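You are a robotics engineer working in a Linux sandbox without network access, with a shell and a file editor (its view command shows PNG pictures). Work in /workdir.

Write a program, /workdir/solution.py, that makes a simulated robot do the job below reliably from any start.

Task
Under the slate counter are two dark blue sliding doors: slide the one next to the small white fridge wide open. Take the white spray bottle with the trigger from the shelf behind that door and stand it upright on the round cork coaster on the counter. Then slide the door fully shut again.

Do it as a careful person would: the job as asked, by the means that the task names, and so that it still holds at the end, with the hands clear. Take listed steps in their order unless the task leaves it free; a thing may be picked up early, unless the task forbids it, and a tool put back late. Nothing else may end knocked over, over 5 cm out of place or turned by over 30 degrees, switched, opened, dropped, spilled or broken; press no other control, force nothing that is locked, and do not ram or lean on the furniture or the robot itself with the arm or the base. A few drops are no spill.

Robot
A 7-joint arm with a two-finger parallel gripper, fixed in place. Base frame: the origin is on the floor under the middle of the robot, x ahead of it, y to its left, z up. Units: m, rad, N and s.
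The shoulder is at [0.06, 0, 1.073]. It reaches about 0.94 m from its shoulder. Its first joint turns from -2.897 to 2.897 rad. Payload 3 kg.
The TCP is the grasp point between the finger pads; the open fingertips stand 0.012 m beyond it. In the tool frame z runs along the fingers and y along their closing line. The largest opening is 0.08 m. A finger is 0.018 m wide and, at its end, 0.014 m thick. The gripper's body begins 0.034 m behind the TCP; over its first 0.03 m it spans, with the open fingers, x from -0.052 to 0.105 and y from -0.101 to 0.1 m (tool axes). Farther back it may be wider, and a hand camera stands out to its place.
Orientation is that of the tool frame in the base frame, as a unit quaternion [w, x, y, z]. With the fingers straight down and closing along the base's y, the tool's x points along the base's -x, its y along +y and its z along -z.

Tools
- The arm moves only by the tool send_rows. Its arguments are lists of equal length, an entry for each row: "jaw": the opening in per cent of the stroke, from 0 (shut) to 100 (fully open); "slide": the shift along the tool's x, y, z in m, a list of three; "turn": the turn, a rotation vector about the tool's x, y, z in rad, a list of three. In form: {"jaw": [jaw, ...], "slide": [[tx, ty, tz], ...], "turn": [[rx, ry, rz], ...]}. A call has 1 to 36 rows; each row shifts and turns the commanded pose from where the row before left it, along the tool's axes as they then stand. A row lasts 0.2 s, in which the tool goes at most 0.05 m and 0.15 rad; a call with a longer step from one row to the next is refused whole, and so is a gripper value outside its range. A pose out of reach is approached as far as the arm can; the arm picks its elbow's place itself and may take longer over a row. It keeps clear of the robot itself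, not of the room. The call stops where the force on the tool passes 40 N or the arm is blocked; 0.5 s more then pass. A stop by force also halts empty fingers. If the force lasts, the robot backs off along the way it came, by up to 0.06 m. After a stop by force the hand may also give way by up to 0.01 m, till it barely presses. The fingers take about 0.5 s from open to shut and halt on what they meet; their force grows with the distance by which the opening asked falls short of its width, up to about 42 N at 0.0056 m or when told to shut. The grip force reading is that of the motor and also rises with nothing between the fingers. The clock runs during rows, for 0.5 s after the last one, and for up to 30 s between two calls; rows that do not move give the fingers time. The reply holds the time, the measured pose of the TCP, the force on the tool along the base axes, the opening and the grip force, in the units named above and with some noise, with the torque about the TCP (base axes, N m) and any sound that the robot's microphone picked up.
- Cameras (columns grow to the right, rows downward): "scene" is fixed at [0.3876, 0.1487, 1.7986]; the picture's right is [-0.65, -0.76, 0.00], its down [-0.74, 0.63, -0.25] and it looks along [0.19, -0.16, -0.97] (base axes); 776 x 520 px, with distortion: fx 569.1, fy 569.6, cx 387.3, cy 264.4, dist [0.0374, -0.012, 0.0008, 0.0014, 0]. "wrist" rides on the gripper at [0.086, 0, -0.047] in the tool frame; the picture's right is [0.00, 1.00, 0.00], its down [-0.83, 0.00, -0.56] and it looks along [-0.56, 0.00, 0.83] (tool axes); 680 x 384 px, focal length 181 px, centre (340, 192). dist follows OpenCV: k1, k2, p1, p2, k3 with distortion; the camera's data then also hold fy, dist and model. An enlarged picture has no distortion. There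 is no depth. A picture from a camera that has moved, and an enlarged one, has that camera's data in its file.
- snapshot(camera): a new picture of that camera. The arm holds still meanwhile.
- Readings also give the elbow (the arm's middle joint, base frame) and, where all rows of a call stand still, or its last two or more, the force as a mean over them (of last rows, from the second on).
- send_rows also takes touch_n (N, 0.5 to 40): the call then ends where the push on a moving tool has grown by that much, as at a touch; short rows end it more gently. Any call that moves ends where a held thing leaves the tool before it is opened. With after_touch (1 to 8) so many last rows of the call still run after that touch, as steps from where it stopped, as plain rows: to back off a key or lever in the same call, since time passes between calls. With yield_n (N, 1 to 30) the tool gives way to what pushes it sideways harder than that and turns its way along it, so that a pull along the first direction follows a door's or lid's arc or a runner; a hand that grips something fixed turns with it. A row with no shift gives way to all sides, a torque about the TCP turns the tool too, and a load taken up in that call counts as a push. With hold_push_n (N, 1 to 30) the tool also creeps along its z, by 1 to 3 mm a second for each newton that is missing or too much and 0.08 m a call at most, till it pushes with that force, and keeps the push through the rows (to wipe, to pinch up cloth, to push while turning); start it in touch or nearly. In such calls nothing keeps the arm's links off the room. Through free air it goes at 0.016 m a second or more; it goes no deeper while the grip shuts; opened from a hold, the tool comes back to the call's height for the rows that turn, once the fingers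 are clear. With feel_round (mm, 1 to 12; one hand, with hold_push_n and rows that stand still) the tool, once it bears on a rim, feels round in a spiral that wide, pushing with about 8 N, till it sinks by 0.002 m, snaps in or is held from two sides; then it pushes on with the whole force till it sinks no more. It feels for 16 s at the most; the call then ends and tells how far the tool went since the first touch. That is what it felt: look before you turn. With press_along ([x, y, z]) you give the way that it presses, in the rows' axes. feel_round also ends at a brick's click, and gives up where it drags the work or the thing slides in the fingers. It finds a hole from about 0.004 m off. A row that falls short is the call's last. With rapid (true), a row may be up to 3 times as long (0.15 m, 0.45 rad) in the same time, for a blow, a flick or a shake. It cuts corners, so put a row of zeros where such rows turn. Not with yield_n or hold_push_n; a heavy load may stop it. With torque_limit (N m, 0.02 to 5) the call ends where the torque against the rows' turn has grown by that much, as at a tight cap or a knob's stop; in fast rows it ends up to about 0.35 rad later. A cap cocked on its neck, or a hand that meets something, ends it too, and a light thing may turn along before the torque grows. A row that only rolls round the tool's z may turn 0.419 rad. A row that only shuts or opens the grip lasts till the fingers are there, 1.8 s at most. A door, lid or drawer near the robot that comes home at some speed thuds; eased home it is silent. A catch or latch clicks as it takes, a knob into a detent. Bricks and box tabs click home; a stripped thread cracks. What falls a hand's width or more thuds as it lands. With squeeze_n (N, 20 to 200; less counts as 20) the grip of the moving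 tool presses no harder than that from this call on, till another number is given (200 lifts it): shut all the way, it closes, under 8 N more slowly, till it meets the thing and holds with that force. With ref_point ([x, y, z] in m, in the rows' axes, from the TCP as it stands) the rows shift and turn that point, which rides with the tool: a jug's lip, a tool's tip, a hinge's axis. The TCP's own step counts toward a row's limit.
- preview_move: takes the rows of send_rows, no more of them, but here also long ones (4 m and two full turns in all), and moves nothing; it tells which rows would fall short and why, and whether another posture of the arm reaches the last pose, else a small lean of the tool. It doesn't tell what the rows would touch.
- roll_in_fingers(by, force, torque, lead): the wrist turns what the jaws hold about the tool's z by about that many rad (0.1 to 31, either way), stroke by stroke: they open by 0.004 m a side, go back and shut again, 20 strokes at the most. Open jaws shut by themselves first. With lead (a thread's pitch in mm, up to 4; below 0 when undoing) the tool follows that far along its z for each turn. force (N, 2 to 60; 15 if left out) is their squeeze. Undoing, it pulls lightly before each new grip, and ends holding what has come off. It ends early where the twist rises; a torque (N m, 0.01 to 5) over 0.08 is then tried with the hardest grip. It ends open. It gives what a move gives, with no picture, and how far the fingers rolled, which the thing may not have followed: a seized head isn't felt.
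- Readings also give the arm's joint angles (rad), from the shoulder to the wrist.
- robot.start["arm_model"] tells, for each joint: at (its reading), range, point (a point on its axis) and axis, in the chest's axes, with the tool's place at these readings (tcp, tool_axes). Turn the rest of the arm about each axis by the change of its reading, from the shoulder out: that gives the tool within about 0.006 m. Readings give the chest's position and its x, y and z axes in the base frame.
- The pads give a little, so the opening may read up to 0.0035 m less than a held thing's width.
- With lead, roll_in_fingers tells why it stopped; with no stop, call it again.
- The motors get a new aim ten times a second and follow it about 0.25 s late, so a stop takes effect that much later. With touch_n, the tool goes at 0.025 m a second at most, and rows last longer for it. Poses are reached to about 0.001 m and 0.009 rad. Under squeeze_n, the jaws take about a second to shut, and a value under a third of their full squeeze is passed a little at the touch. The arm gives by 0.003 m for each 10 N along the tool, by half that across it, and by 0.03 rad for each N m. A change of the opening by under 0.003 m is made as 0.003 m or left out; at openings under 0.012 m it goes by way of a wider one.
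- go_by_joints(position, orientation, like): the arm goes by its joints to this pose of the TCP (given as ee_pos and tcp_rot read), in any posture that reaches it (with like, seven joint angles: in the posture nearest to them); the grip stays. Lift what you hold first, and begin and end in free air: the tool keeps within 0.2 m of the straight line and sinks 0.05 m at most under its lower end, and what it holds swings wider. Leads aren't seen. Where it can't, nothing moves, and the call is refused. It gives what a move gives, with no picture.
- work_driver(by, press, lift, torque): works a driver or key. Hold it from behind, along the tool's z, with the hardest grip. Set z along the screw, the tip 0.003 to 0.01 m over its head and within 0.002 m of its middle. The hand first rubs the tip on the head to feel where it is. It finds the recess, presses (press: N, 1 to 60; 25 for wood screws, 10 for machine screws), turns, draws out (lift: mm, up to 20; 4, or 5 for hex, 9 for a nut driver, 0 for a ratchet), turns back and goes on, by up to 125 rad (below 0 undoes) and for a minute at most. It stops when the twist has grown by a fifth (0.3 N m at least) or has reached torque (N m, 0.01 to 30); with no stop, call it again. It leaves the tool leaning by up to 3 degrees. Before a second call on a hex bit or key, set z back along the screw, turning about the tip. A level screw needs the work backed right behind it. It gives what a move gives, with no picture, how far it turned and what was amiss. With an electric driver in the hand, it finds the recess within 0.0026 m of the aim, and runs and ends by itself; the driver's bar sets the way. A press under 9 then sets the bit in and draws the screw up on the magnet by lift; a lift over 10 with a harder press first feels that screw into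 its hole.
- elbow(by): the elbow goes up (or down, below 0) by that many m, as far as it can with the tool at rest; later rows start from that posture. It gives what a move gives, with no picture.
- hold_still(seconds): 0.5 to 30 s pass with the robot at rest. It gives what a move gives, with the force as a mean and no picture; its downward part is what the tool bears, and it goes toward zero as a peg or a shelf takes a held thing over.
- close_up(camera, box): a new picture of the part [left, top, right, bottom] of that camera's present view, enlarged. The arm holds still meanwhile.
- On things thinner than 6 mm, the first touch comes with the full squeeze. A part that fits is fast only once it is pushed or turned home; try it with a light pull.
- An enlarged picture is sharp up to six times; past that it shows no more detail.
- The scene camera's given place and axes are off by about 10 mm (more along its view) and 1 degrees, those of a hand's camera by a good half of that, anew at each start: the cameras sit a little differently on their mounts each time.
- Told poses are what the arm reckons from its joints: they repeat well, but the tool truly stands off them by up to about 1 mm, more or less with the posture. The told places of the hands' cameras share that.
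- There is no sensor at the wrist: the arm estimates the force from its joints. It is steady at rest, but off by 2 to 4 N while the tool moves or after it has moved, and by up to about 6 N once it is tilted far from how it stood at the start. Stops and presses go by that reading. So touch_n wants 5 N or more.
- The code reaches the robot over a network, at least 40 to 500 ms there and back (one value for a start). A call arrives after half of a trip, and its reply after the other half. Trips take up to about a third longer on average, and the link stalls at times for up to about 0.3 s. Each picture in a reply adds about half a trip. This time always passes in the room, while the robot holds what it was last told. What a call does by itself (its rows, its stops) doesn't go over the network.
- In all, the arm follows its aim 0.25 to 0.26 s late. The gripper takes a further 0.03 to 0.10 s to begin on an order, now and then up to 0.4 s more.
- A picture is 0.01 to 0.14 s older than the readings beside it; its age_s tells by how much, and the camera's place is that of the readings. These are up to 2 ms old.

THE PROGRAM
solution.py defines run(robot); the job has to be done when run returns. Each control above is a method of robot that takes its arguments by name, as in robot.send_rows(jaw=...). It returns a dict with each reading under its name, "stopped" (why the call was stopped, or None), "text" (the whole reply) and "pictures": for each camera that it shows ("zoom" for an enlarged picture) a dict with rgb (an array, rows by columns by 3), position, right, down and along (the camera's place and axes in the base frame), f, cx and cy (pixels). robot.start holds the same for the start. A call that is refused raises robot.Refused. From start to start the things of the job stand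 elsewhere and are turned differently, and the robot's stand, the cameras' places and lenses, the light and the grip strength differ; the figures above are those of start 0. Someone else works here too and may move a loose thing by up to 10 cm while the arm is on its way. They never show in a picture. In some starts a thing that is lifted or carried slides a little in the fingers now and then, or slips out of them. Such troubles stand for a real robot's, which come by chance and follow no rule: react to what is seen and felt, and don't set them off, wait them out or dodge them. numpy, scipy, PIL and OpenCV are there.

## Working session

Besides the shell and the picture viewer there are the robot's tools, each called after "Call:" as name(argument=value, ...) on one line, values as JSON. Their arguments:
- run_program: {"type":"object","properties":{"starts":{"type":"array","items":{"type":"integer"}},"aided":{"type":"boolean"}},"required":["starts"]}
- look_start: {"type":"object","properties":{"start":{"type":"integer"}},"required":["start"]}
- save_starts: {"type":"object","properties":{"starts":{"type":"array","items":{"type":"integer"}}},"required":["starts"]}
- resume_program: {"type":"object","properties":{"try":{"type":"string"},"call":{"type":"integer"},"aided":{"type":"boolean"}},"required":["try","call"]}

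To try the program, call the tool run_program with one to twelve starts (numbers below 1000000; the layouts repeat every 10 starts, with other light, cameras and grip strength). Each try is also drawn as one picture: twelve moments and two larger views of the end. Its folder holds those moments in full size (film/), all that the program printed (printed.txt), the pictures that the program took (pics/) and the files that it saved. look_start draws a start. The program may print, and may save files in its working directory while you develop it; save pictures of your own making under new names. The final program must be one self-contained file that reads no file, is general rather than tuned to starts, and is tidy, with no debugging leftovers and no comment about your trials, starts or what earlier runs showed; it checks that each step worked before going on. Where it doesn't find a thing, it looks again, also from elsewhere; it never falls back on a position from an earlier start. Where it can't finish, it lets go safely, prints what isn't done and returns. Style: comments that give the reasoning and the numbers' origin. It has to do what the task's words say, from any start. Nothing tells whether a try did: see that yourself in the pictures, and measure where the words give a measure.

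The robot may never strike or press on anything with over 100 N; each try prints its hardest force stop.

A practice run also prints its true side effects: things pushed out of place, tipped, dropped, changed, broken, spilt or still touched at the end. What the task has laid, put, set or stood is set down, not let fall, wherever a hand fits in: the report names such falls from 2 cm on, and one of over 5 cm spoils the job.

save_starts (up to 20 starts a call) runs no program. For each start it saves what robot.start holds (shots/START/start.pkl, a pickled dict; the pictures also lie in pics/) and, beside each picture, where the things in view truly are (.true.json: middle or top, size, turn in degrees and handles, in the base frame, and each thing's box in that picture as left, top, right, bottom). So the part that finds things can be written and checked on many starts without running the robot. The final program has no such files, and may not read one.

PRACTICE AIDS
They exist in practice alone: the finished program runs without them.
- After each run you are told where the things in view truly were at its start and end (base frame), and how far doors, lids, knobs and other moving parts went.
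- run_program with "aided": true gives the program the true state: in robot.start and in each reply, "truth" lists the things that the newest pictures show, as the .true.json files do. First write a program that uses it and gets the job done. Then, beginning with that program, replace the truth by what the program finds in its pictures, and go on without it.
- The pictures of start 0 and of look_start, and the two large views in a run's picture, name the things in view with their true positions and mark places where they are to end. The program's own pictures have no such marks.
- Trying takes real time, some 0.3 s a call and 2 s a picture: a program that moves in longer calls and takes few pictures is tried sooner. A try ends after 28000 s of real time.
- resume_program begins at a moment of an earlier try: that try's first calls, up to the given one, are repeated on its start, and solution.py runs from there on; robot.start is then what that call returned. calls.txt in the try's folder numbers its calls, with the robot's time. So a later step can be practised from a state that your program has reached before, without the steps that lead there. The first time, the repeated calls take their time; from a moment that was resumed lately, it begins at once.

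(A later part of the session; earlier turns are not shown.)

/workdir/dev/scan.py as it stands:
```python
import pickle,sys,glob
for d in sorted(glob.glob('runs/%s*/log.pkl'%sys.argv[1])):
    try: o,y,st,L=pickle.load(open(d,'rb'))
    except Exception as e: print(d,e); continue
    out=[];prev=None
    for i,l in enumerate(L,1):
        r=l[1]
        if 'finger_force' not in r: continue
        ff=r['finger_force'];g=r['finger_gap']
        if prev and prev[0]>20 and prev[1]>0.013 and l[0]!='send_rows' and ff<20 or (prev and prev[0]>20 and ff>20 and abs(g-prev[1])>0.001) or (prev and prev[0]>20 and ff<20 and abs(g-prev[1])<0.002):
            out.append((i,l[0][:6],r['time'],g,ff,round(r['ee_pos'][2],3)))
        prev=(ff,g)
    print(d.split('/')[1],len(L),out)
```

```bash
cd /workdir; sed -n 780,1260p fin/final.py
```

```text
        """Go to one of these poses, the earlier the better; tells whether any was within reach."""
        plans = [plan for i, pose in enumerate(poses) for plan in self.plans([pose], extra=0.15 * i)]
        if plans:
            self.body.travel(plans)
        return bool(plans)

    # ---- the door

    def face_door(self, v):
        """Stand back so far that the wrist camera takes in the door from end to end."""
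        return self.go_near([(vec(u, v - shift, z), hand())
                             for u in (-0.14, -0.11) for z in (0.66, 0.7) for shift in (0, 0.08, 0.15)])

    def find_door(self):
        """Find the kitchen frame roughly from above, then exactly from the front; else turn and look again."""
        body, eye = self.body, self.eye
        pictures = [Picture(data) for data in body.robot.start["pictures"].values()]
        for turn, v in ((0.5, 0.2), (-1.0, 0.12), (0.5, 0.28), (0.3, 0.2)):
            # Each limit is about half of what a right fit scores.
            if eye.find_kitchen(pictures) > 0.15 and self.face_door(v):
                eye.door_views = []
                if eye.calibrate() > 0.3 and eye.study_front() > 3:
                    return
            else:
                body.shift(np.zeros(3), axes=rz(turn) @ body.axes)
            pictures += [eye.look(), eye.look_from_above()]
        raise Trouble("the door was not found")

    def see_handle(self):
        """Find the handle near its last place; if it does not show, step back and aside and look again."""
        for step in (None, vec(-0.02, 0.02, 0), vec(0, -0.04, 0)):
            if step is not None:
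                self.body.shift(step, 0.005, touch_n=8)
            if self.door_moved:
                picture = self.eye.look()
            else:
                self.eye.study_front()
                picture = self.eye.door_views[-1]
            v, quality = self.eye.find_handle(picture, self.door)
            if quality > 0.6:  # more than half of a clear edge
                self.door = v
                return
        raise Trouble("the handle is not to be seen")

    def plan_stroke(self, goal):
        """Plans to slide the door to `goal`, or else part of the way. The handle spans z from 0.49 to 0.63."""
        for share in (1, 0.55, 0.3):
            end, plans = self.door + share * (goal - self.door), []
            for z in (0.615, 0.56):
                path = line(vec(-0.06, self.door, z), vec(ON_HANDLE, self.door, z),
                            vec(ON_HANDLE, end, z), vec(-0.045, end, z))
                for pitch in (-5, 0, 5, 10):
                    plans += self.plans([(p, hand(0, pitch)) for p in path], end, z, pitch, with_hand=False)
            plans = self.roomy(plans, 0.02, with_hand=False)
            if plans:
                return plans
        return []

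    def stroke(self, goal):
        """Take the handle, slide the door towards `goal` and let go. Tells whether it met its stop."""
        body = self.body
        body.grip(0.024)  # 6 mm on each side of the handle; wider, a finger would meet the frame post
        _, chain, end, z, pitch = body.travel(self.plan_stroke(goal))
        for _ in range(2):  # the second look is from straight ahead
            self.see_handle()
            body.creep_to(vec(-0.04, self.door, z), hand(0, pitch))
        try:
            body.creep_to(vec(ON_HANDLE, self.door, z))
            body.grip(0)
            if not 0.008 < body.gap < 0.016:  # the handle is 0.012 wide
                raise Trouble("the handle is not between the fingers")
            self.door_moved, start = True, body.place
            way, whole = 1 if goal else -1, abs(end - goal) < 1e-6
            self.slide_along(chain, way, end - way * 0.015 if whole else end)
            du, dv, _ = body.place - start
            if dv > 0.25:  # the track has led the hand, and shows the kitchen's yaw better than a picture
                self.arm.yaw -= du / dv
            return whole and self.ease_home(way)
        finally:
            body.take_posture(body.posture, body.pose)  # drop the strain, lest the freed hand spring aside
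            body.grip(0.022)
            body.shift((-0.048 - body.place[0]) * IN, 0.01)

    def slide_along(self, chain, way, stop):
        """Slide the held door in pieces, between which the elbow is kept on its plan."""
        body = self.body
        while way * (stop - body.place[1]) > 0.008:
            body.steer(chain)
            push = body.force[0]
            give = 0.0002 * push if abs(push) > 6 else 0  # the arm gives 0.0003 m/N; 6 N may be mere error
            blocked = body.shift(vec(give, way * min(0.07, abs(stop - body.place[1])), 0))
            self.door = body.place[1]
            if blocked or body.gap < 0.008:
                raise Trouble("the door does not follow the hand")

    def ease_home(self, way):
        """Push on at 5 mm a second. The door's drag may also pass for a touch, but then it still moves."""
        body = self.body
        for _ in range(4):
            before = body.place[1]
            touched = body.shift(way * 0.03 * LEFT, 0.001, touch_n=10)
            self.door = body.place[1]
            if touched and abs(self.door - before) < 0.002:
                return True
        return False

    def slide_door(self, goal):
        """Slide the door till its stop is felt and, with the hand off it, the door is seen to be there."""
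        self.arm.keep_out[0], reason = DOORWAY, "the door did not reach its stop"
        for _ in range(6):
            try:
                if self.stroke(goal):
                    self.see_handle()
                    if abs(self.door - goal) < 0.004 + 0.02 * goal:  # shut to 4 mm, open to 15 mm
                        return
            except Trouble as trouble:
                reason = trouble
                print("Trying again:", trouble)
        raise Trouble(reason)

    # ---- finding the bottle

    def note_standing(self, foot):
        """The bottle is not in the hand; routes go round it."""
        self.held, self.arm.load, self.left_at = None, [], foot
        self.arm.keep_out[1:] = [[foot - vec(0.065, 0.065, 0), foot + vec(0.065, 0.065, 0.28)]]

    def survey(self, height, stations):
        """Look from one station after another till two views running agree on an upright bottle."""
        views = []
        for poses in stations:
            if self.go_near(poses):
                views = [*views[-1:], self.eye.look()]
                if len(views) == 2:
                    bottle, qualities = self.eye.find_bottle(views, height)
                    if min(qualities) > 0.6:
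                        self.note_standing(bottle.foot)
                        return bottle, views
        raise Trouble("the bottle is not seen standing")

    def survey_shelf(self):
        """Stations across the doorway, at the height of the neck, from where the collar shows under the head."""
        self.arm.keep_out[0] = SHELF_SPACE
        return self.survey(SHELF, [
            [(vec(u, v, z), hand(yaw + more)) for u in (-0.03, -0.06) for z in (0.63, 0.66) for more in (0, 10, -10)]
            for v, yaw in ((0.30, -20), (0.14, 0), (0.26, -10), (0.36, -10), (0.2, 0))])

    def survey_counter(self, spot):
        """Stations around the spot, so far back that both the head and the coaster are in view."""
        neck = vec(*spot[:2], COASTER_TOP + NECK)
        return self.survey(COASTER_TOP, [
            [(neck - back * ahead(yaw + more), hand(yaw + more, 10)) for back in (0.17, 0.2) for more in (0, 10, -10)]
            for yaw in (0, -35, 10, -20, 30)])

    def approach(self, bottle, views, chain):
        """Follow the chain towards the bottle. It may be moved meanwhile, so look at every other posture."""
        for done in range(0, len(chain) + 1, 2):
            self.body.follow(chain[max(done - 1, 1):done + 1])
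            seen, qualities = self.eye.fit_bottle([*views, self.eye.look()], bottle, [0.004, 0.003, 0.002, 0, 0, 0.1])
            moved = np.linalg.norm(seen.neck - bottle.neck) > 0.012 or abs(seen.turn - bottle.turn) > 0.3
            if moved or qualities[-1] < 0.6:
                raise Trouble("the bottle is no longer where it was")
        return seen

    def back_off(self, chain):
        """Go back along the chain to its start."""
        here = np.linalg.norm(self.arm.frames(chain)[-1][0] - self.body.place, axis=1).argmin()
        self.body.follow(chain[:max(here, 1)][::-1])

    # ---- taking the bottle

    def plan_neck(self, bottle):
        """Plans to go in level, take the neck, lift it 3 cm and come out the same way."""
        plans = []
        for yaw in range(-45, 46, 5):
            # Square on, the head lies across the fingers; far askew, its end would meet the gripper's body.
            askew = abs(np.degrees(wrap(2 * (bottle.turn - deg(yaw))) / 2))
            if askew > 42:
                continue
            grasp = bottle.neck - 0.003 * ahead(yaw)  # the pads' middle is 3 mm beyond the TCP
            back = ahead(yaw) * max(grasp[0] - 0.02, 0.1) / ahead(yaw)[0]
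            way_in = line(grasp - back, grasp - 0.045 * ahead(yaw))
            way_out = line(grasp + 0.012 * UP, grasp + 0.03 * UP - 0.04 * ahead(yaw), grasp + 0.03 * UP - back)
            # Best are level fingers. Raised more than 5 degrees, the palm would meet the bottle's shoulder.
            for pitch in (-4, 0, 4, 8):
                poses = [(p, hand(yaw, pitch)) for p in [*way_in, grasp - 0.02 * ahead(yaw), grasp, *way_out]]
                plans += self.plans(poses, len(way_in), yaw, pitch, extra=(askew / 40) ** 2 + abs(pitch) / 3)
        return self.roomy(plans, 0.03)

    def grasp(self, bottle, views, plans):
        body = self.body
        body.grip(0.046)  # 8 mm on each side of the neck, and a finger still passes inside the trigger
        _, chain, near, yaw, pitch = body.travel(plans)
        try:
            bottle = self.approach(bottle, views, chain[:near])
            grasp = bottle.neck - 0.003 * ahead(yaw)
            body.creep_to(grasp - 0.035 * ahead(yaw), hand(yaw, pitch))
            body.creep_to(grasp)
            body.grip(0)
            if not 0.026 < body.gap < 0.034:
                raise Trouble("the neck is not between the fingers")
            self.held, self.held_at, self.taken_from = bottle, body.pose, bottle.foot
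            del self.arm.keep_out[1:]
            body.shift(0.012 * UP, 0.004)
            self.see_held()
            body.follow(chain[near + 3:])
            self.see_held()
        except Trouble:
            if not self.holding():
                if body.gap > 0.005:  # empty fingers stay shut: opening, they might hook the trigger
                    body.grip(0.046)
                self.back_off(chain[:near + 1])
            raise

    def plan_nozzle(self, bottle, spot):
        """Plans to take the nozzle by its top and bottom, bring it to `spot`, and slip off its end sideways."""
        nozzle, plans = bottle.point(NOZZLE), []
        for yaw in range(-30, 31, 5):
            for pitch in (-4, -7, -10, -13):         # raised fingers keep the forearm under the counter's rail
                for short in (0.003, 0.006, 0.009):  # a shallower grip gains reach
                    axes, flat = hand(yaw, pitch, -90), hand(yaw, -3, -90)
                    fingers = axes[:, 2]
                    grasp, off = nozzle - short * fingers, spot + 0.045 * bottle.axes[:, 1]
                    way_in = line(grasp - fingers * (grasp[0] - 0.03) / fingers[0], grasp - 0.06 * fingers)
                    carried = line(grasp + 0.005 * UP, spot + 0.005 * UP, step=0.02)
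                    poses = [(p, axes) for p in [*way_in, grasp - 0.03 * fingers, grasp, *carried]]
                    # The bottle hangs plumb; levelled at the end, the hand lets it down on its whole foot.
                    poses += [(carried[-1], hand(yaw, (pitch - 3) / 2, -90)), (carried[-1], flat)]
                    way_out = [(p, flat) for p in line(off, off - 0.1 * flat[:, 2])]
                    plans += self.plans(poses + way_out, len(way_in), len(poses), axes, short,
                                        extra=300 * short + (pitch / 10) ** 2)
        return plans

    def draw_nearer(self, bottle, views):
        """Where the neck is beyond reach, the higher nozzle may not be: lift the bottle 5 mm by it and bring it
        forward till the neck is 0.91 m from the shoulder (3 cm within reach), with the foot still on the shelf."""
        body = self.body
        shoulder, v = self.arm.to_room(self.arm.shoulder), max(bottle.foot[1], 0.145)  # room for the hand's width
        u = shoulder[0] + np.sqrt(max(0.91 ** 2 - (shoulder[1] - v) ** 2 - (shoulder[2] - bottle.neck[2]) ** 2, 0))
        spot = vec(max(min(u, bottle.foot[0] - 0.02), 0.135), v, SHELF) + bottle.axes @ NOZZLE
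        body.grip(0.032)  # the nozzle is 0.015 high
        _, chain, near, down, axes, short = body.travel(self.plan_nozzle(bottle, spot))
        try:
            grasp = self.approach(bottle, views, chain[:near]).point(NOZZLE) - short * axes[:, 2]
            body.follow(chain[near:near + 1])
            body.creep_to(grasp - 0.025 * axes[:, 2], axes)
            body.creep_to(grasp, within=0.012 - short)  # as long as the fingertips pass the nozzle's middle
            body.grip(0)
            if not 0.01 < body.gap < 0.022:
                raise Trouble("the nozzle is not between the fingers")
        except Trouble:
            body.grip(0.032)
            self.back_off(chain[:near + 1])
            raise
        try:
            body.follow(chain[near + 2:down])
            body.shift(-0.015 * UP, 0.002, touch_n=5)
        finally:
            body.grip(0.032)
            body.shift((spot[2] - body.place[2]) * UP, 0.003)
            body.shift(0.045 * bottle.axes[:, 1], 0.003)
            body.follow(chain[down + 1:])

    def take(self, bottle, views):
        """Take the bottle by its neck, or else draw it nearer."""
        plans = self.plan_neck(bottle)
        if plans:
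            self.grasp(bottle, views, plans)
        elif bottle.foot[2] < UNDER_COUNTER:
            self.draw_nearer(bottle, views)
        else:
            raise Trouble("the neck is out of the arm's reach")

    # ---- carrying the bottle

    def holding(self):
        """Even from behind the pads, the neck keeps them 0.01 apart. If the bottle is lost, it is below the hand."""
        if self.held and self.body.gap < 0.004:
            u, v, z = self.held.moved(self.held_at, self.body.pose).foot
            self.note_standing(vec(u, v, SHELF if z < UNDER_COUNTER else COASTER_TOP))
        return self.held is not None

    def see_held(self):
        """Find how the bottle sits in the hand, where it may slide and swing. Returns the picture."""
        picture = self.eye.look()
        if not self.holding():
            raise Trouble("the bottle has left the fingers")
        place, axes = self.body.pose
        guess = self.held.moved(self.held_at, (place, axes))
        if self.body.gap < BEHIND_PADS:  # start from the middle of where it can hang there
            guess = Bottle([*place - 0.016 * level(axes[:, 2]) - 0.02 * UP, 0, 0, guess.turn])
        for across, down in ((0.002, 0.004), (0.003, 0.01)):  # a slide is mostly downwards
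            bottle, (quality,) = self.eye.fit_bottle([picture], guess, [across, across, down, 0.06, 0.06, 0.1])
            if quality > 0.7:
                break
        # In the hand's own shade the teal may not show; then the fingers' gap has to vouch for the guess.
        self.held, self.held_at = bottle if quality > 0.45 else guess, (place, axes)
        self.arm.load = [(4, *(self.held.point(vec(x, y, z)) - place) @ axes, r) for x, y, z, r in BOTTLE_BALLS]
        return picture

    def upright_pose(self, spot):
        """The hand's pose that has the held bottle upright on this spot, and turned as it is."""
        swing = rz(self.held.turn) @ self.held.axes.T
        return spot + NECK * UP + swing @ (self.held_at[0] - self.held.neck), swing @ self.held_at[1]

    def level_pose(self, spot, yaw):
        """The pose of a level hand that has the held bottle's neck over this spot, and its foot about on it."""
        place, axes = self.held_at
        return spot + NECK * UP + hand(yaw) @ axes.T @ (place - self.held.neck), hand(yaw)

    def find_coaster(self):
        """From above, which is good to 3 cm; then by the wrist camera, past either end of the held bottle's head."""
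        rough, quality = self.eye.find_coaster(self.eye.look_from_above(), np.zeros(6))
        best, best_quality = rough if quality > 0.5 else None, 0.5
        for back, side, v in ((0.16, 0.29, 0.3), (0.14, -0.38, 0.3), (0.11, 0.3, 0.15), (0.2, 0.36, 0.4)):
            # While it has not been seen, search along the free stretch of the counter.
            over = (vec(0.15, v, COASTER_TOP) if best is None else best) + 0.07 * UP
            self.go_near([self.level_pose(over + rz(deg(yaw)) @ vec(-back, side, 0), yaw)
                          for yaw in (0, -15, 15, -30, -45)])
            coaster, quality = self.eye.find_coaster(self.see_held(), self.eye.mount)
            if quality > best_quality:
                best, best_quality = coaster, quality
            if quality > 0.8:
                break
        if best is None:
            raise Trouble("the coaster was not found")
        return best

    def bring_over(self, spot, height):
        """Bring the bottle's foot this high over the spot. Returns the chain for the empty hand's way out."""
        plans, load = [], self.arm.load
        self.arm.load = []  # on these paths it is meant to touch down
        for yaw in range(-45, 31, 15):
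            place, axes = self.level_pose(spot, yaw)
            over, back = place + height * UP, max(place[0] - 0.02, 0.12) / ahead(yaw)[0] * ahead(yaw)
            way_in = line(over - back, over) if spot[2] < UNDER_COUNTER else [over]
            way_out = line(place, place - back)
            plans += self.plans([(p, axes) for p in [*way_in, (over + place) / 2, *way_out]],
                                len(way_in), len(way_out), extra=((yaw + 10) / 45) ** 2)
        self.arm.load = load
        _, chain, steps_in, steps_out = self.body.travel(plans)
        self.body.follow(chain[1:steps_in])
        return chain[-steps_out:]

    def free_finger(self, neck):
        """Pulling on a wedged finger would drag the bottle. So push it down, where the support takes the force
        (some 30 N), and slantwise, to keep the palm off the shoulder. If it sticks, rock the hand and push again."""
        body = self.body
        axes = body.axes
        body.grip(0.039)
        for rock in (0, 0.08, -0.05, 0.12):
            body.shift(np.zeros(3), axes=axes @ ry(rock))
            if not body.shift(neck - 0.002 * level(axes[:, 2]) - body.place, 0.002):
                return
        body.grip(0)
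        raise Trouble("a finger is stuck behind the trigger")

    def set_down(self, spot, way_out):
        """Right the bottle, lower it till its weight (6.3 N) is off the hand, and let go."""
        body = self.body
        body.creep_to(*self.upright_pose(spot + 0.02 * UP))
        self.see_held()
        body.creep_to(*self.upright_pose(spot + 0.012 * UP))
        for _ in range(3):
            foot = self.held.moved(self.held_at, body.pose).foot
            touched = body.shift((spot[2] - 0.012 - foot[2]) * UP, 0.002, touch_n=6)
            self.see_held()
            if touched and self.held.foot[2] < spot[2] + 0.008:  # both felt and seen
                break
        else:
            raise Trouble("the bottle did not come to stand")
        # If the bottle has slid down, the fingers are behind the trigger and would hook it. So open them a
        # little, sink to the neck (up to 7 mm lower, should it stand beside the coaster), and leave downwards.
        neck = vec(*self.held.neck[:2], np.clip(self.held.neck[2], spot[2] + NECK - 0.007, spot[2] + NECK))
        if body.gap < BEHIND_PADS:
            self.free_finger(neck)
        self.note_standing(spot)
        body.grip(0.039)
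        body.shift((neck[2] - 0.003 - body.place[2]) * UP, 0.003, touch_n=8)
        body.grip(0.065)
        body.shift(-0.06 * level(body.axes[:, 2]) - 0.015 * UP, 0.01)
        body.follow(way_out[3:])

    def place(self):
        for _ in range(3):
            try:
                coaster = self.coaster = self.find_coaster()
                way_out = self.bring_over(coaster, 0.06)
                # The bottle should hide the coaster now. If it shows, it has been moved.
                seen, quality = self.eye.find_coaster(self.see_held(), self.eye.mount, self.held)
                if quality > 0.3 and np.linalg.norm(seen - coaster) > 0.015:
                    raise Trouble("the coaster is no longer where it was")
                self.set_down(coaster, way_out)
                return
            except Trouble as trouble:
                print("Trying again:", trouble)
                if not self.holding():
                    self.body.shift(-0.08 * level(self.body.axes[:, 2]), 0.005, touch_n=8)
                    return
        raise Trouble("the bottle could not be set down on the coaster")

    def on_coaster(self, bottle, views):
        """Within 2 cm of its middle the coaster bears the bottle well. The foot hides all of it but the front
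        rim, a fifth at most; if less than half of that shows in either view, it is still where it was seen."""
        found = [self.eye.find_coaster(view, self.eye.mount, bottle) for view in views]
        coaster, quality = max(found, key=lambda one: one[1])
        if quality > 0.1:
            self.coaster = coaster
        return self.coaster is not None and np.linalg.norm((bottle.foot - self.coaster)[:2]) < 0.02

    def move_bottle(self):
        """Take the bottle from wherever it is seen to stand, till that is on the coaster."""
        bottle, views = self.survey_shelf()
        for _ in range(8):
            try:
                self.take(bottle, views)
            except Trouble as trouble:
                print("Trying again:", trouble)
            if self.holding():
                self.place()
            if self.left_at[2] < UNDER_COUNTER:
                bottle, views = self.survey_shelf()
            else:
                bottle, views = self.survey_counter(self.left_at)
                if self.on_coaster(bottle, views):
                    return
                print("Trying again: the bottle does not stand on the coaster's middle")
        raise Trouble("the bottle did not get onto the coaster")

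    def let_go(self):
        """Stand a held bottle back where it came from. If that fails too, holding it is safer than dropping it."""
        if self.holding():
            try:
                self.set_down(self.taken_from, self.bring_over(self.taken_from, 0.03))
            except Trouble as trouble:
                print("The bottle could not be put back:", trouble)


def run(robot):
    job = Job(robot)
    steps = [("find the door", job.find_door),
             ("slide the door open", lambda: job.slide_door(TRAVEL)),
             ("stand the bottle on the coaster", job.move_bottle),
             ("slide the door shut", lambda: job.slide_door(0.0)),
             ("take the hand well clear", lambda: job.face_door(0.1))]
    for i, (_, step) in enumerate(steps):
        try:
            step()
        except Trouble as trouble:
            print(f"Not done: {', '.join(name for name, _ in steps[i:])} ({trouble}).")
            job.let_go()
            return
    print("Done: the bottle stands on the coaster and the door is shut.")
```

Call:
run_program(starts=[3375,39769,102,108,115,200,201,203,204,206,207,219])

```text
start 3375: the program ran to its end; ended at 336 s after 196 calls; force stops 0; side effects: none; picture: runs/038_start3375/film.png
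truly, at the start (base frame, m): shelf cupboard sliding door middle [0.708, 0.02, 0.441], slid to 0.0 (shut 0.0, open 0.54); cork coaster middle [0.777, 0.018, 0.913], turned 123.0 degrees
truly, at the end (base frame, m): shelf cupboard sliding door middle [0.708, 0.02, 0.441], slid to -0.0 (shut 0.0, open 0.54); desengordurante bottle middle [0.786, 0.02, 1.051], turned -140.0 degrees; cork coaster middle [0.777, 0.018, 0.913], turned 123.0 degrees
truly, parts that move: shelf cupboard sliding door slides from 0 (shut) to 540 (open) mm: 0 at the start, 0 to 540 on the way, -0 at the end; small fridge door turns from 0 (shut) to 112 (open) degrees: 0 at the start, 0 to 0 on the way, 0 at the end; sink cupboard sliding door slides from 0 (shut) to 540 (open) mm: 0 at the start, 0 to 0 on the way, 0 at the end; desengordurante bottle trigger turns from 0 (shut) to 20 (open) degrees: -0 at the start, -0 to -0 on the way, -0 at the end
Done: the bottle stands on the coaster and the door is shut.

start 39769: the program ran to its end; ended at 236 s after 142 calls; force stops 0; side effects: none; picture: runs/038_start39769/film.png
truly, at the start (base frame, m): shelf cupboard sliding door middle [0.658, 0.02, 0.441], slid to 0.0 (shut 0.0, open 0.54); cork coaster middle [0.829, -0.01, 0.913], turned -53.0 degrees
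truly, at the end (base frame, m): shelf cupboard sliding door middle [0.658, 0.02, 0.441], slid to -0.0 (shut 0.0, open 0.54); desengordurante bottle middle [0.835, -0.006, 1.051], turned -130.0 degrees; cork coaster middle [0.829, -0.01, 0.913], turned -53.0 degrees
truly, parts that move: shelf cupboard sliding door slides from 0 (shut) to 540 (open) mm: 0 at the start, 0 to 540 on the way, -0 at the end; small fridge door turns from 0 (shut) to 112 (open) degrees: 0 at the start, 0 to 0 on the way, 0 at the end; sink cupboard sliding door slides from 0 (shut) to 540 (open) mm: 0 at the start, 0 to 0 on the way, 0 at the end; desengordurante bottle trigger turns from 0 (shut) to 20 (open) degrees: -0 at the start, -0 to -0 on the way, -0 at the end
Done: the bottle stands on the coaster and the door is shut.

start 102: the program ran to its end; ended at 173 s after 119 calls; force stops 0; side effects: none; picture: runs/038_start102/film.png
truly, at the start (base frame, m): shelf cupboard sliding door middle [0.657, -0.133, 0.441], slid to 0.0 (shut 0.0, open 0.54); cork coaster middle [0.767, -0.264, 0.913], turned -152.0 degrees
truly, at the end (base frame, m): shelf cupboard sliding door middle [0.657, -0.133, 0.441], slid to 0.0 (shut 0.0, open 0.54); desengordurante bottle middle [0.773, -0.264, 1.051], turned -129.0 degrees; cork coaster middle [0.766, -0.264, 0.913], turned -152.0 degrees
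truly, parts that move: shelf cupboard sliding door slides from 0 (shut) to 540 (open) mm: 0 at the start, 0 to 540 on the way, 0 at the end; small fridge door turns from 0 (shut) to 112 (open) degrees: 0 at the start, 0 to 0 on the way, 0 at the end; sink cupboard sliding door slides from 0 (shut) to 540 (open) mm: 0 at the start, 0 to 0 on the way, 0 at the end; desengordurante bottle trigger turns from 0 (shut) to 20 (open) degrees: -0 at the start, -0 to -0 on the way, -0 at the end
Done: the bottle stands on the coaster and the door is shut.

start 108: the program ran to its end; ended at 283 s after 164 calls; force stops 0; side effects: none; picture: runs/038_start108/film.png
truly, at the start (base frame, m): shelf cupboard sliding door middle [0.416, 0.444, 0.441], slid to 0.0 (shut 0.0, open 0.54); cork coaster middle [0.557, 0.539, 0.913], turned 98.0 degrees
truly, at the end (base frame, m): shelf cupboard sliding door middle [0.416, 0.444, 0.441], slid to -0.0 (shut 0.0, open 0.54); desengordurante bottle middle [0.563, 0.543, 1.051], turned -79.0 degrees; cork coaster middle [0.557, 0.539, 0.913], turned 98.0 degrees; small fridge door middle [0.856, 0.0, 0.451], turned to 0.0 degrees (shut 0.0, open 112.0)
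truly, parts that move: shelf cupboard sliding door slides from 0 (shut) to 540 (open) mm: 0 at the start, 0 to 540 on the way, -0 at the end; small fridge door turns from 0 (shut) to 112 (open) degrees: 0 at the start, 0 to 0 on the way, 0 at the end; sink cupboard sliding door slides from 0 (shut) to 540 (open) mm: 0 at the start, 0 to 0 on the way, 0 at the end; desengordurante bottle trigger turns from 0 (shut) to 20 (open) degrees: -0 at the start, -0 to -0 on the way, -0 at the end
Done: the bottle stands on the coaster and the door is shut.

start 115: the program ran to its end; ended at 333 s after 185 calls; force stops 0; side effects: none; picture: runs/038_start115/film.png
truly, at the start (base frame, m): shelf cupboard sliding door middle [0.708, 0.02, 0.441], slid to 0.0 (shut 0.0, open 0.54); cork coaster middle [0.777, 0.018, 0.913], turned 123.0 degrees
truly, at the end (base frame, m): shelf cupboard sliding door middle [0.708, 0.02, 0.441], slid to -0.0 (shut 0.0, open 0.54); desengordurante bottle middle [0.781, 0.018, 1.051], turned -129.0 degrees; cork coaster middle [0.777, 0.018, 0.913], turned 123.0 degrees
truly, parts that move: shelf cupboard sliding door slides from 0 (shut) to 540 (open) mm: 0 at the start, 0 to 540 on the way, -0 at the end; small fridge door turns from 0 (shut) to 112 (open) degrees: 0 at the start, 0 to 0 on the way, 0 at the end; sink cupboard sliding door slides from 0 (shut) to 540 (open) mm: 0 at the start, 0 to 0 on the way, 0 at the end; desengordurante bottle trigger turns from 0 (shut) to 20 (open) degrees: -0 at the start, -0 to -0 on the way, -0 at the end
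Done: the bottle stands on the coaster and the door is shut.

start 200: the program ran to its end; ended at 223 s after 127 calls; force stops 0; side effects: none; picture: runs/038_start200/film.png
truly, at the start (base frame, m): shelf cupboard sliding door middle [0.659, 0.07, 0.441], slid to 0.0 (shut 0.0, open 0.54); cork coaster middle [0.733, 0.03, 0.913], turned 102.0 degrees
truly, at the end (base frame, m): shelf cupboard sliding door middle [0.659, 0.07, 0.441], slid to -0.0 (shut 0.0, open 0.54); desengordurante bottle middle [0.741, 0.034, 1.051], turned -110.0 degrees; cork coaster middle [0.733, 0.03, 0.913], turned 102.0 degrees; small fridge door middle [0.655, -0.556, 0.451], turned to 0.0 degrees (shut 0.0, open 112.0)
truly, parts that move: shelf cupboard sliding door slides from 0 (shut) to 540 (open) mm: 0 at the start, 0 to 540 on the way, -0 at the end; small fridge door turns from 0 (shut) to 112 (open) degrees: 0 at the start, 0 to 0 on the way, 0 at the end; sink cupboard sliding door slides from 0 (shut) to 540 (open) mm: 0 at the start, 0 to 0 on the way, 0 at the end; desengordurante bottle trigger turns from 0 (shut) to 20 (open) degrees: -0 at the start, -0 to -0 on the way, -0 at the end
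Done: the bottle stands on the coaster and the door is shut.

start 201: the program ran to its end; ended at 267 s after 168 calls; force stops 0; side effects: none; picture: runs/038_start201/film.png
truly, at the start (base frame, m): shelf cupboard sliding door middle [0.487, 0.303, 0.441], slid to 0.0 (shut 0.0, open 0.54); cork coaster middle [0.623, 0.392, 0.913], turned 115.0 degrees; lid middle [0.495, 0.665, 1.143], turned -65.0 degrees; dish soap bottle middle [0.495, 0.665, 1.029], turned -65.0 degrees
truly, at the end (base frame, m): shelf cupboard sliding door middle [0.487, 0.303, 0.441], slid to 0.0 (shut 0.0, open 0.54); desengordurante bottle middle [0.624, 0.398, 1.051], turned -65.0 degrees; cork coaster middle [0.623, 0.392, 0.913], turned 115.0 degrees; small fridge door middle [0.927, -0.142, 0.451], turned to 0.0 degrees (shut 0.0, open 112.0)
truly, parts that move: shelf cupboard sliding door slides from 0 (shut) to 540 (open) mm: 0 at the start, 0 to 540 on the way, 0 at the end; small fridge door turns from 0 (shut) to 112 (open) degrees: 0 at the start, 0 to 0 on the way, 0 at the end; sink cupboard sliding door slides from 0 (shut) to 540 (open) mm: 0 at the start, 0 to 0 on the way, 0 at the end; desengordurante bottle trigger turns from 0 (shut) to 20 (open) degrees: -0 at the start, -0 to -0 on the way, -0 at the end
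Done: the bottle stands on the coaster and the door is shut.

start 203: the program ran to its end; ended at 267 s after 186 calls; force stops 0; side effects: none; picture: runs/038_start203/film.png
truly, at the start (base frame, m): shelf cupboard sliding door middle [0.708, -0.08, 0.441], slid to 0.0 (shut 0.0, open 0.54); cork coaster middle [0.85, -0.11, 0.913], turned -2.0 degrees
truly, at the end (base frame, m): shelf cupboard sliding door middle [0.708, -0.08, 0.441], slid to -0.0 (shut 0.0, open 0.54); desengordurante bottle middle [0.853, -0.106, 1.051], turned -72.0 degrees; cork coaster middle [0.85, -0.11, 0.913], turned -2.0 degrees; small fridge door middle [0.705, -0.706, 0.451], turned to 0.0 degrees (shut 0.0, open 112.0)
truly, parts that move: shelf cupboard sliding door slides from 0 (shut) to 540 (open) mm: 0 at the start, 0 to 540 on the way, -0 at the end; small fridge door turns from 0 (shut) to 112 (open) degrees: 0 at the start, 0 to 0 on the way, 0 at the end; sink cupboard sliding door slides from 0 (shut) to 540 (open) mm: 0 at the start, 0 to 0 on the way, 0 at the end; desengordurante bottle trigger turns from 0 (shut) to 20 (open) degrees: -0 at the start, -0 to -0 on the way, -0 at the end
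Done: the bottle stands on the coaster and the door is shut.

start 204: the program ran to its end; ended at 199 s after 130 calls; force stops 0; side effects: none; picture: runs/038_start204/film.png
truly, at the start (base frame, m): shelf cupboard sliding door middle [0.659, 0.07, 0.441], slid to 0.0 (shut 0.0, open 0.54); cork coaster middle [0.774, 0.034, 0.913], turned 170.0 degrees
truly, at the end (base frame, m): shelf cupboard sliding door middle [0.659, 0.07, 0.441], slid to -0.0 (shut 0.0, open 0.54); desengordurante bottle middle [0.78, 0.042, 1.051], turned -107.0 degrees; cork coaster middle [0.774, 0.034, 0.913], turned 170.0 degrees; small fridge door middle [0.655, -0.556, 0.451], turned to 0.0 degrees (shut 0.0, open 112.0)
truly, parts that move: shelf cupboard sliding door slides from 0 (shut) to 540 (open) mm: 0 at the start, 0 to 540 on the way, -0 at the end; small fridge door turns from 0 (shut) to 112 (open) degrees: 0 at the start, 0 to 0 on the way, 0 at the end; sink cupboard sliding door slides from 0 (shut) to 540 (open) mm: 0 at the start, 0 to 0 on the way, 0 at the end; desengordurante bottle trigger turns from 0 (shut) to 20 (open) degrees: -0 at the start, -0 to -0 on the way, -0 at the end
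Done: the bottle stands on the coaster and the door is shut.

start 206: the program ran to its end; ended at 275 s after 155 calls; force stops 0; side effects: none; picture: runs/038_start206/film.png
truly, at the start (base frame, m): shelf cupboard sliding door middle [0.381, 0.551, 0.441], slid to 0.0 (shut 0.0, open 0.54); cork coaster middle [0.472, 0.641, 0.913], turned 113.0 degrees
truly, at the end (base frame, m): shelf cupboard sliding door middle [0.381, 0.551, 0.441], slid to 0.0 (shut 0.0, open 0.54); desengordurante bottle middle [0.47, 0.646, 1.051], turned -60.0 degrees; cork coaster middle [0.472, 0.641, 0.913], turned 113.0 degrees; small fridge door middle [0.821, 0.106, 0.451], turned to 0.0 degrees (shut 0.0, open 112.0)
truly, parts that move: shelf cupboard sliding door slides from 0 (shut) to 540 (open) mm: 0 at the start, 0 to 540 on the way, 0 at the end; small fridge door turns from 0 (shut) to 112 (open) degrees: 0 at the start, 0 to 0 on the way, 0 at the end; sink cupboard sliding door slides from 0 (shut) to 540 (open) mm: 0 at the start, 0 to 0 on the way, 0 at the end; desengordurante bottle trigger turns from 0 (shut) to 20 (open) degrees: -0 at the start, -0 to -0 on the way, -0 at the end
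Done: the bottle stands on the coaster and the door is shut.

start 207: the program ran to its end; ended at 223 s after 136 calls; force stops 0; side effects: none; picture: runs/038_start207/film.png
truly, at the start (base frame, m): shelf cupboard sliding door middle [0.658, 0.07, 0.441], slid to 0.0 (shut 0.0, open 0.54); cork coaster middle [0.81, 0.033, 0.913], turned 4.0 degrees
truly, at the end (base frame, m): shelf cupboard sliding door middle [0.658, 0.07, 0.441], slid to -0.0 (shut 0.0, open 0.54); desengordurante bottle middle [0.808, 0.046, 1.051], turned -110.0 degrees; cork coaster middle [0.81, 0.033, 0.913], turned 4.0 degrees; small fridge door middle [0.655, -0.556, 0.451], turned to 0.0 degrees (shut 0.0, open 112.0)
truly, parts that move: shelf cupboard sliding door slides from 0 (shut) to 540 (open) mm: 0 at the start, 0 to 540 on the way, -0 at the end; small fridge door turns from 0 (shut) to 112 (open) degrees: 0 at the start, 0 to 0 on the way, 0 at the end; sink cupboard sliding door slides from 0 (shut) to 540 (open) mm: 0 at the start, 0 to 0 on the way, 0 at the end; desengordurante bottle trigger turns from 0 (shut) to 20 (open) degrees: -0 at the start, -0 to -0 on the way, -0 at the end
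Done: the bottle stands on the coaster and the door is shut.

start 219: the program ran to its end; ended at 215 s after 146 calls; force stops 0; side effects: none; picture: runs/038_start219/film.png
truly, at the start (base frame, m): shelf cupboard sliding door middle [0.658, 0.02, 0.441], slid to 0.0 (shut 0.0, open 0.54); cork coaster middle [0.829, -0.01, 0.913], turned -53.0 degrees
truly, at the end (base frame, m): shelf cupboard sliding door middle [0.658, 0.02, 0.441], slid to 0.0 (shut 0.0, open 0.54); desengordurante bottle middle [0.835, -0.007, 1.051], turned -93.0 degrees; cork coaster middle [0.829, -0.01, 0.913], turned -53.0 degrees
truly, parts that move: shelf cupboard sliding door slides from 0 (shut) to 540 (open) mm: 0 at the start, 0 to 540 on the way, 0 at the end; small fridge door turns from 0 (shut) to 112 (open) degrees: 0 at the start, 0 to 0 on the way, 0 at the end; sink cupboard sliding door slides from 0 (shut) to 540 (open) mm: 0 at the start, 0 to 0 on the way, 0 at the end; desengordurante bottle trigger turns from 0 (shut) to 20 (open) degrees: -0 at the start, -0 to -0 on the way, -0 at the end
Done: the bottle stands on the coaster and the door is shut.
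```

```bash
cd /workdir; python dev/scan.py 038; for d in runs/038_*; do echo == $d; grep -i "held" $d/trace.txt | cut -c1-220 | tail -8; done | head -150
```

```text
038_start102 119 []
038_start108 164 [(88, 'go_by_', 139.0, 0.0293, 19.9, 0.694)]
038_start115 185 [(51, 'go_by_', 89.5, 0.0172, 26.0, 0.703)]
038_start200 127 []
038_start201 168 []
038_start203 186 [(75, 'go_by_', 95.6, 0.0167, 26.7, 0.705), (120, 'send_r', 162.2, 0.0289, 26.7, 1.3)]
038_start204 130 []
038_start206 155 []
038_start207 136 []
038_start219 146 []
038_start3375 196 [(66, 'go_by_', 108.1, 0.0172, 21.3, 0.702)]
038_start39769 142 []
== runs/038_start102
   held 0.68 [ 0.2101  0.132   0.6404 -0.0178  0.0429 -0.0157] [ 0.0003 -0.0017 -0.0014]
   held 0.68 [ 0.2102  0.132   0.6404 -0.0179  0.0431 -0.0147] [ 0.0003 -0.0017 -0.0014]
   held 0.93 [0.0213 0.2019 0.6594 0.0201 0.0107 0.0104] [ 0.0016 -0.0006 -0.0004]
   held 0.99 [0.036  0.5561 1.1745 0.0009 0.0201 0.3614] [ 0.0015 -0.0005 -0.0004]
   held 0.96 [0.1906 0.2764 1.164  0.0112 0.0218 0.1043] [ 0.0014 -0.0005 -0.0009]
   held 0.97 [ 0.1893  0.2763  1.1258 -0.0008  0.0015  0.1036] [ 0.0014 -0.0005 -0.0005]
   held 0.97 [0.1916 0.2752 1.1056 0.004  0.0045 0.1054] [ 0.0016 -0.0005 -0.0007]
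== runs/038_start108
   held 0.86 [ 0.2255  0.1171  0.6398  0.0232 -0.0137  0.021 ] [ 0.0046  0.0011 -0.0012]
   held 0.95 [ 0.0222  0.1502  0.6529  0.0168  0.0205 -0.0011] [ 0.0018  0.0002 -0.0054]
   held 0.98 [ 0.1055  0.5868  1.1705  0.0114  0.0263 -0.0948] [ 0.0031 -0.0009 -0.0106]
   held 0.94 [ 0.1851  0.2539  1.1647  0.0132  0.0215 -0.6356] [ 0.0014 -0.0021 -0.0102]
   held 0.96 [ 0.186   0.2543  1.126   0.0022  0.0106 -0.6296] [ 0.0012 -0.0022 -0.0101]
   held 0.98 [ 0.1864  0.2542  1.1052 -0.0012 -0.0029 -0.6251] [ 0.0019 -0.0021 -0.0103]
== runs/038_start115
   held 0.86 [ 0.1682  0.1564  0.6404  0.0175  0.0034 -0.1051] [ 0.0023  0.0012 -0.0018]
   held 0.94 [ 0.0224  0.1557  0.6579  0.0105  0.0088 -0.0988] [ 0.002   0.0006 -0.0018]
   held 0.97 [-0.0202  0.6053  1.1664  0.0031  0.0244 -0.4174] [ 0.0033 -0.0007 -0.0103]
   held 0.97 [-0.0815 -0.0959  1.1747  0.0072  0.0217 -0.1461] [ 0.0036  0.0004 -0.0113]
   held 0.98 [ 0.0885  0.2838  1.1663  0.0067  0.022  -0.6951] [ 0.0035 -0.0018 -0.0101]
   held 0.97 [ 0.0882  0.2838  1.1253  0.0029 -0.001  -0.6837] [ 0.0043 -0.0023 -0.0102]
   held 0.97 [ 0.0883  0.2846  1.1055 -0.0045 -0.0055 -0.682 ] [ 0.0037 -0.0021 -0.0103]
== runs/038_start200
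   held 0.98 [0.1956 0.1136 0.6409 0.0077 0.0144 0.0081] [ 0.0019 -0.0032 -0.0013]
   held 0.99 [ 0.02    0.1976  0.6533  0.1492  0.1147 -0.0073] [-0.0006 -0.0017 -0.0067]
   held 0.99 [0.0261 0.5527 1.1753 0.1177 0.173  0.1914] [-0.0004 -0.0017 -0.0067]
   held 0.99 [ 0.0939  0.2476  1.1644  0.1825  0.088  -0.356 ] [-0.0014 -0.0014 -0.0069]
   held 0.99 [ 0.0937  0.2484  1.1256  0.0044 -0.0005 -0.3671] [-0.0013 -0.0027 -0.0061]
   held 0.99 [ 0.0933  0.2485  1.1062  0.005   0.0143 -0.3525] [-0.002  -0.002  -0.0061]
== runs/038_start201
   held 0.91 [0.2317 0.1167 0.6397 0.0151 0.0075 0.0188] [ 0.0018  0.0004 -0.0004]
   held 0.92 [0.0211 0.1538 0.6594 0.0184 0.0143 0.0212] [ 0.0014  0.0009 -0.0005]
   held 0.97 [ 0.1093  0.5701  1.175   0.0045  0.0265 -0.0722] [ 0.0007 -0.0001 -0.0002]
   held 0.9 [ 0.1804  0.2561  1.1649  0.0074  0.018  -0.3533] [ 0.0012  0.0002 -0.0004]
   held 0.89 [ 0.1807  0.2559  1.1246  0.0013  0.0034 -0.3441] [ 0.0011 -0.0005 -0.    ]
   held 0.9 [ 0.1804  0.256   1.1052  0.0018 -0.0015 -0.3431] [ 0.001  -0.0005 -0.0001]
== runs/038_start203
   held 0.89 [ 0.1405  0.1575  0.6407  0.0194  0.0003 -0.1486] [ 0.0019  0.0001 -0.0022]
   held 0.92 [ 0.0218  0.1782  0.6577  0.0323  0.0031 -0.1246] [ 0.0019  0.0002 -0.0022]
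   held 0.99 [ 0.0913  0.5565  1.166   0.014   0.0319 -0.0811] [ 0.0021 -0.0008 -0.0106]
   held 0.97 [0.1626 0.2626 1.1646 0.0077 0.023  0.4424] [ 0.0026  0.0011 -0.0105]
   held 0.99 [ 0.1612  0.2625  1.1246 -0.0002 -0.      0.4413] [ 0.0026  0.0012 -0.0102]
   held 0.99 [0.1629 0.2616 1.1051 0.0027 0.0032 0.4404] [ 0.0026  0.001  -0.0103]
== runs/038_start204
   held 0.53 [ 0.2107  0.0964  0.6406 -0.0361  0.0066 -0.0784] [ 0.001  -0.0037 -0.0002]
   held 0.54 [ 0.2107  0.0962  0.6405 -0.0399  0.0073 -0.0794] [ 0.001  -0.0039 -0.0003]
   held 0.96 [0.0225 0.1856 0.6581 0.0142 0.0137 0.0144] [ 0.002  -0.0019 -0.0013]
   held 0.99 [0.0892 0.5718 1.1707 0.083  0.1285 0.2264] [ 0.0025 -0.0025 -0.0056]
   held 0.98 [ 0.1353  0.2538  1.1654  0.1294  0.0658 -0.3208] [-0.     -0.0039 -0.0049]
   held 0.99 [ 0.1365  0.2537  1.1247  0.0026 -0.0028 -0.3195] [ 0.0006 -0.004  -0.0046]
   held 0.98 [ 0.136   0.2537  1.1057 -0.0003  0.0081 -0.3114] [ 0.0007 -0.0044 -0.0046]
== runs/038_start206
   held 0.93 [0.2135 0.1303 0.6395 0.0066 0.0112 0.0061] [ 0.0022  0.0001 -0.0015]
   held 0.96 [0.0229 0.1811 0.6586 0.0164 0.0074 0.0089] [ 0.0025  0.0005 -0.0018]
   held 0.99 [ 0.0792  0.6032  1.1762  0.0035  0.0293 -0.0015] [ 0.0018 -0.0004 -0.0011]
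   held 0.97 [ 0.1483  0.2852  1.1654  0.0077  0.0219 -0.2698] [ 0.002  -0.0005 -0.0014]
   held 0.99 [ 0.1478  0.2861  1.1245  0.0036  0.0036 -0.2657] [ 0.0017 -0.0011 -0.0013]
   held 0.99 [ 0.1483  0.2863  1.1055 -0.0001  0.0032 -0.2623] [ 0.0018 -0.0011 -0.0013]
== runs/038_start207
   held 0.92 [ 0.1893  0.1141  0.6406 -0.0044  0.0268  0.0108] [ 0.0017 -0.0018 -0.0011]
   held 0.97 [0.0235 0.1747 0.6574 0.0509 0.0563 0.0423] [ 0.0028 -0.0018 -0.0037]
   held 0.99 [0.0846 0.5722 1.1728 0.0812 0.1897 0.2113] [ 0.0053 -0.0033 -0.0066]
   held 0.99 [ 0.173   0.248   1.1649  0.155   0.0961 -0.3356] [ 0.0032 -0.0056 -0.0062]
   held 0.99 [ 0.1711  0.2477  1.1251  0.0068  0.0168 -0.3277] [ 0.0034 -0.0069 -0.0053]
   held 0.99 [ 0.1711  0.2497  1.1072  0.0613  0.0645 -0.338 ] [ 0.0026 -0.006  -0.0061]
== runs/038_start219
   held 0.95 [0.2111 0.1005 0.6407 0.0056 0.0317 0.0199] [ 0.0015 -0.0021 -0.001 ]
   held 0.98 [0.022  0.1897 0.6602 0.0163 0.0224 0.0287] [ 0.0022 -0.0021 -0.0011]
   held 0.99 [0.126  0.572  1.1742 0.0079 0.0326 0.2117] [ 0.0019 -0.0014 -0.0011]
   held 0.99 [ 0.1921  0.2572  1.163   0.0523  0.0333 -0.0692] [ 0.0019 -0.0026 -0.0025]
   held 0.98 [ 0.1928  0.2579  1.1246  0.003   0.0072 -0.0628] [ 0.0022 -0.003  -0.0025]
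   held 0.99 [ 0.1925  0.2579  1.1056 -0.002   0.0076 -0.0573] [ 0.0022 -0.0029 -0.0027]
== runs/038_start3375
   held 0.83 [ 0.1637  0.1621  0.6397  0.0197  0.0077 -0.1158] [ 0.0025  0.001  -0.0011]
   held 0.96 [ 0.0227  0.1616  0.6592  0.0202  0.0091 -0.1182] [ 0.0024  0.0009 -0.0007]
   held 0.94 [-0.0054  0.6034  1.166   0.0016  0.0227 -0.4299] [ 0.0024 -0.0004 -0.0099]
   held 0.94 [-0.0523 -0.0937  1.1752 -0.002   0.0202 -0.1644] [ 0.0029  0.0004 -0.01  ]
   held 0.95 [ 0.0899  0.2849  1.1653 -0.0033  0.0267 -0.9743] [ 0.002  -0.0013 -0.0092]
   held 0.95 [ 0.0901  0.2833  1.1248  0.0029  0.0017 -0.9722] [ 0.0021 -0.0013 -0.009 ]
   held 0.95 [ 0.0904  0.2844  1.1069  0.0003 -0.0034 -0.9713] [ 0.0022 -0.0014 -0.0092]
== runs/038_start39769
   held 0.88 [0.2115 0.1003 0.6389 0.0192 0.0041 0.0052] [ 0.0016 -0.0003 -0.002 ]
   held 0.95 [ 0.0218  0.1353  0.6497  0.0219  0.0119 -0.0024] [ 0.0017 -0.0004 -0.0087]
   held 0.97 [ 0.1115  0.5625  1.1738 -0.0015  0.0277 -0.0973] [ 0.0002 -0.0006 -0.0102]
   held 0.97 [ 0.1922  0.2563  1.1647  0.0041  0.0175 -0.6373] [-0.0001 -0.0023 -0.0104]
   held 0.96 [ 0.192   0.2583  1.1251  0.0023  0.0018 -0.6361] [-0.0004 -0.0023 -0.0096]
   held 0.96 [ 0.1923  0.2577  1.1057  0.0037  0.0021 -0.6349] [-0.0003 -0.0021 -0.01  ]
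```

```bash
cd /workdir; cat dev/log.py fin/spy.py dev/wrap.py; cat dev/creep.py; cat fin/dev.sh
```

```text
def say(*a):
    with open("trace.txt", "a") as f:
        print(*[np.round(x, 2) if isinstance(x, (list, float, np.floating)) and not (isinstance(x, list) and x and isinstance(x[0], str)) else x for x in a], file=f)


LOG, LAST = [], {}
_call = Body.call


def _logged(self, name, **arguments):
    LAST["arm"] = self.arm
    try:
        r = _call(self, name, **arguments)
    except Trouble as e:
        say("REFUSED", e)
        raise
    extra = ""
    if name == "go_by_joints":
        extra = "off %.2f" % np.abs(self.posture - arguments["like"]).max()
    if name == "send_rows":
        extra = str({k: v for k, v in arguments.items() if k not in ("jaw", "slide", "turn")})
    if "ee_pos" in r:
        say(len(LOG) + 1, name[:7], r["time"], np.round(self.place, 4), "F", np.round(self.force, 1), "gap", "%.4f" % r["finger_gap"], "ff", r["finger_force"], "q", np.round(self.posture, 2),
            "cl %.3f sl %.2f" % (self.arm.clearance(self.posture, False), self.arm.slack(self.posture)), extra, r["stopped"] or "",
            [l for l in r["text"].split("\n") if "sound" in l or "hear" in l] or "")
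    else:
        say(len(LOG) + 1, name)
    for t in r.get("truth") or []:
        if t["name"] in ("desengordurante bottle", "cork coaster"):
            now = (t["centre"], t["yaw"], t["tilt"])
            if LAST.get(t["name"]) != now:
                LAST[t["name"]] = now
                c = self.arm.to_room(np.array(t["centre"]))
                say("      ", t["name"][-7:].upper(), c, "yaw", round(t["yaw"] + 90 - np.degrees(self.arm.yaw), 1), "tilt", t["tilt"], t["foot_top_z"], "rel", c - self.place)
    LOG.append((name, r, self.state["ee_pos"], self.state["tcp_rot"], self.state["finger_gap"]))
    return r


Body.call = _logged
np.set_printoptions(precision=4, suppress=True, linewidth=250)


def save(b):
    import pickle
    pickle.dump((b.arm.origin, b.arm.yaw, b.robot.start, LOG), open("log.pkl", "wb"))


def aided_place(b):
    for t in b.robot.start["truth"]:
        if "sliding door" in t["name"]:
            v = np.array(t["axis"]) / np.linalg.norm(t["axis"])
            b.arm.origin, b.arm.yaw = (np.array(t["handles"][0]) - t["now"] * v) * [1, 1, 0], np.arctan2(-v[0], v[1])


def _spy(cls, name, show):
    f = getattr(cls, name)

    def g(self, *a, **k):
        r = f(self, *a, **k)
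        show(self, r, a, k)
        return r
    setattr(cls, name, g)


import sys
_spy(Eye, "find_kitchen", lambda s, r, a, k: say("   kitchen", r))
_spy(Eye, "calibrate", lambda s, r, a, k: say("   calib", r, s.mount, s.white))
_spy(Eye, "study_front", lambda s, r, a, k: say("   front", r))
_spy(Eye, "find_handle", lambda s, r, a, k: say("   handle", r[1], r[0] * 1e3))
_spy(Eye, "find_bottle", lambda s, r, a, k: say("   survey", r[1], r[0] and r[0].numbers))


def _fit(s, r, a, k):
    who = sys._getframe(2).f_code.co_name
    if who == "approach":
        say("   approach", r[1], r[0].numbers)
    if who == "see_held":
        say("   held", r[1][0], r[0].numbers, r[0].neck - s.body.place)


def _co(s, r, a, k):
    who = sys._getframe(2).f_code.co_name
    kind = {"place": "hover", "find_coaster": "wrist" if a[1].any() else "scene"}.get(who, "under")
    say("   coaster", kind, r[1], r[0], a[2].foot if kind == "under" else "")


_spy(Eye, "fit_bottle", _fit)
_spy(Eye, "find_coaster", _co)


_run = run


def run(robot):
    import pickle
    try:
        _run(robot)
    finally:
        a = LAST["arm"]
        pickle.dump((a.origin, a.yaw, robot.start, LOG), open("log.pkl", "wb"))
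import sys,pickle,numpy as np
from scipy.spatial.transform import Rotation
np.set_printoptions(precision=4,suppress=True,linewidth=200)
o,y,s,L=pickle.load(open('runs/%s/log.pkl'%sys.argv[1],'rb'))
last=None;dist=0
for i,(name,r,p,q,gap) in enumerate(L):
    R=Rotation.from_quat(np.roll(q,-1)).as_matrix(); p=np.array(p)
    if last is not None: dist+=np.linalg.norm(p-last)
    last=p
    T={t['name']:t for t in r.get('truth') or []}
    b=T.get('desengordurante bottle'); t=T.get('desengordurante bottle trigger')
    if 'time' not in r: continue
    print(i+1,name[:7],r['time'],'d %.2f'%dist,'gap %.4f'%gap,'pitch %.1f roll %.1f'%(-np.degrees(np.arcsin(R[2,2])),np.degrees(np.arcsin(R[2,1]))),
       *( ['centre',(np.array(b['centre'])-p)@R,'tilt',b['tilt']] if b else []), *(['trig',(np.array(t['centre'])-p)@R] if t else []))
cd /workdir; cat fin/final.py dev/log.py fin/spy.py "$@" dev/wrap.py > solution.py; python -c "import solution"
```

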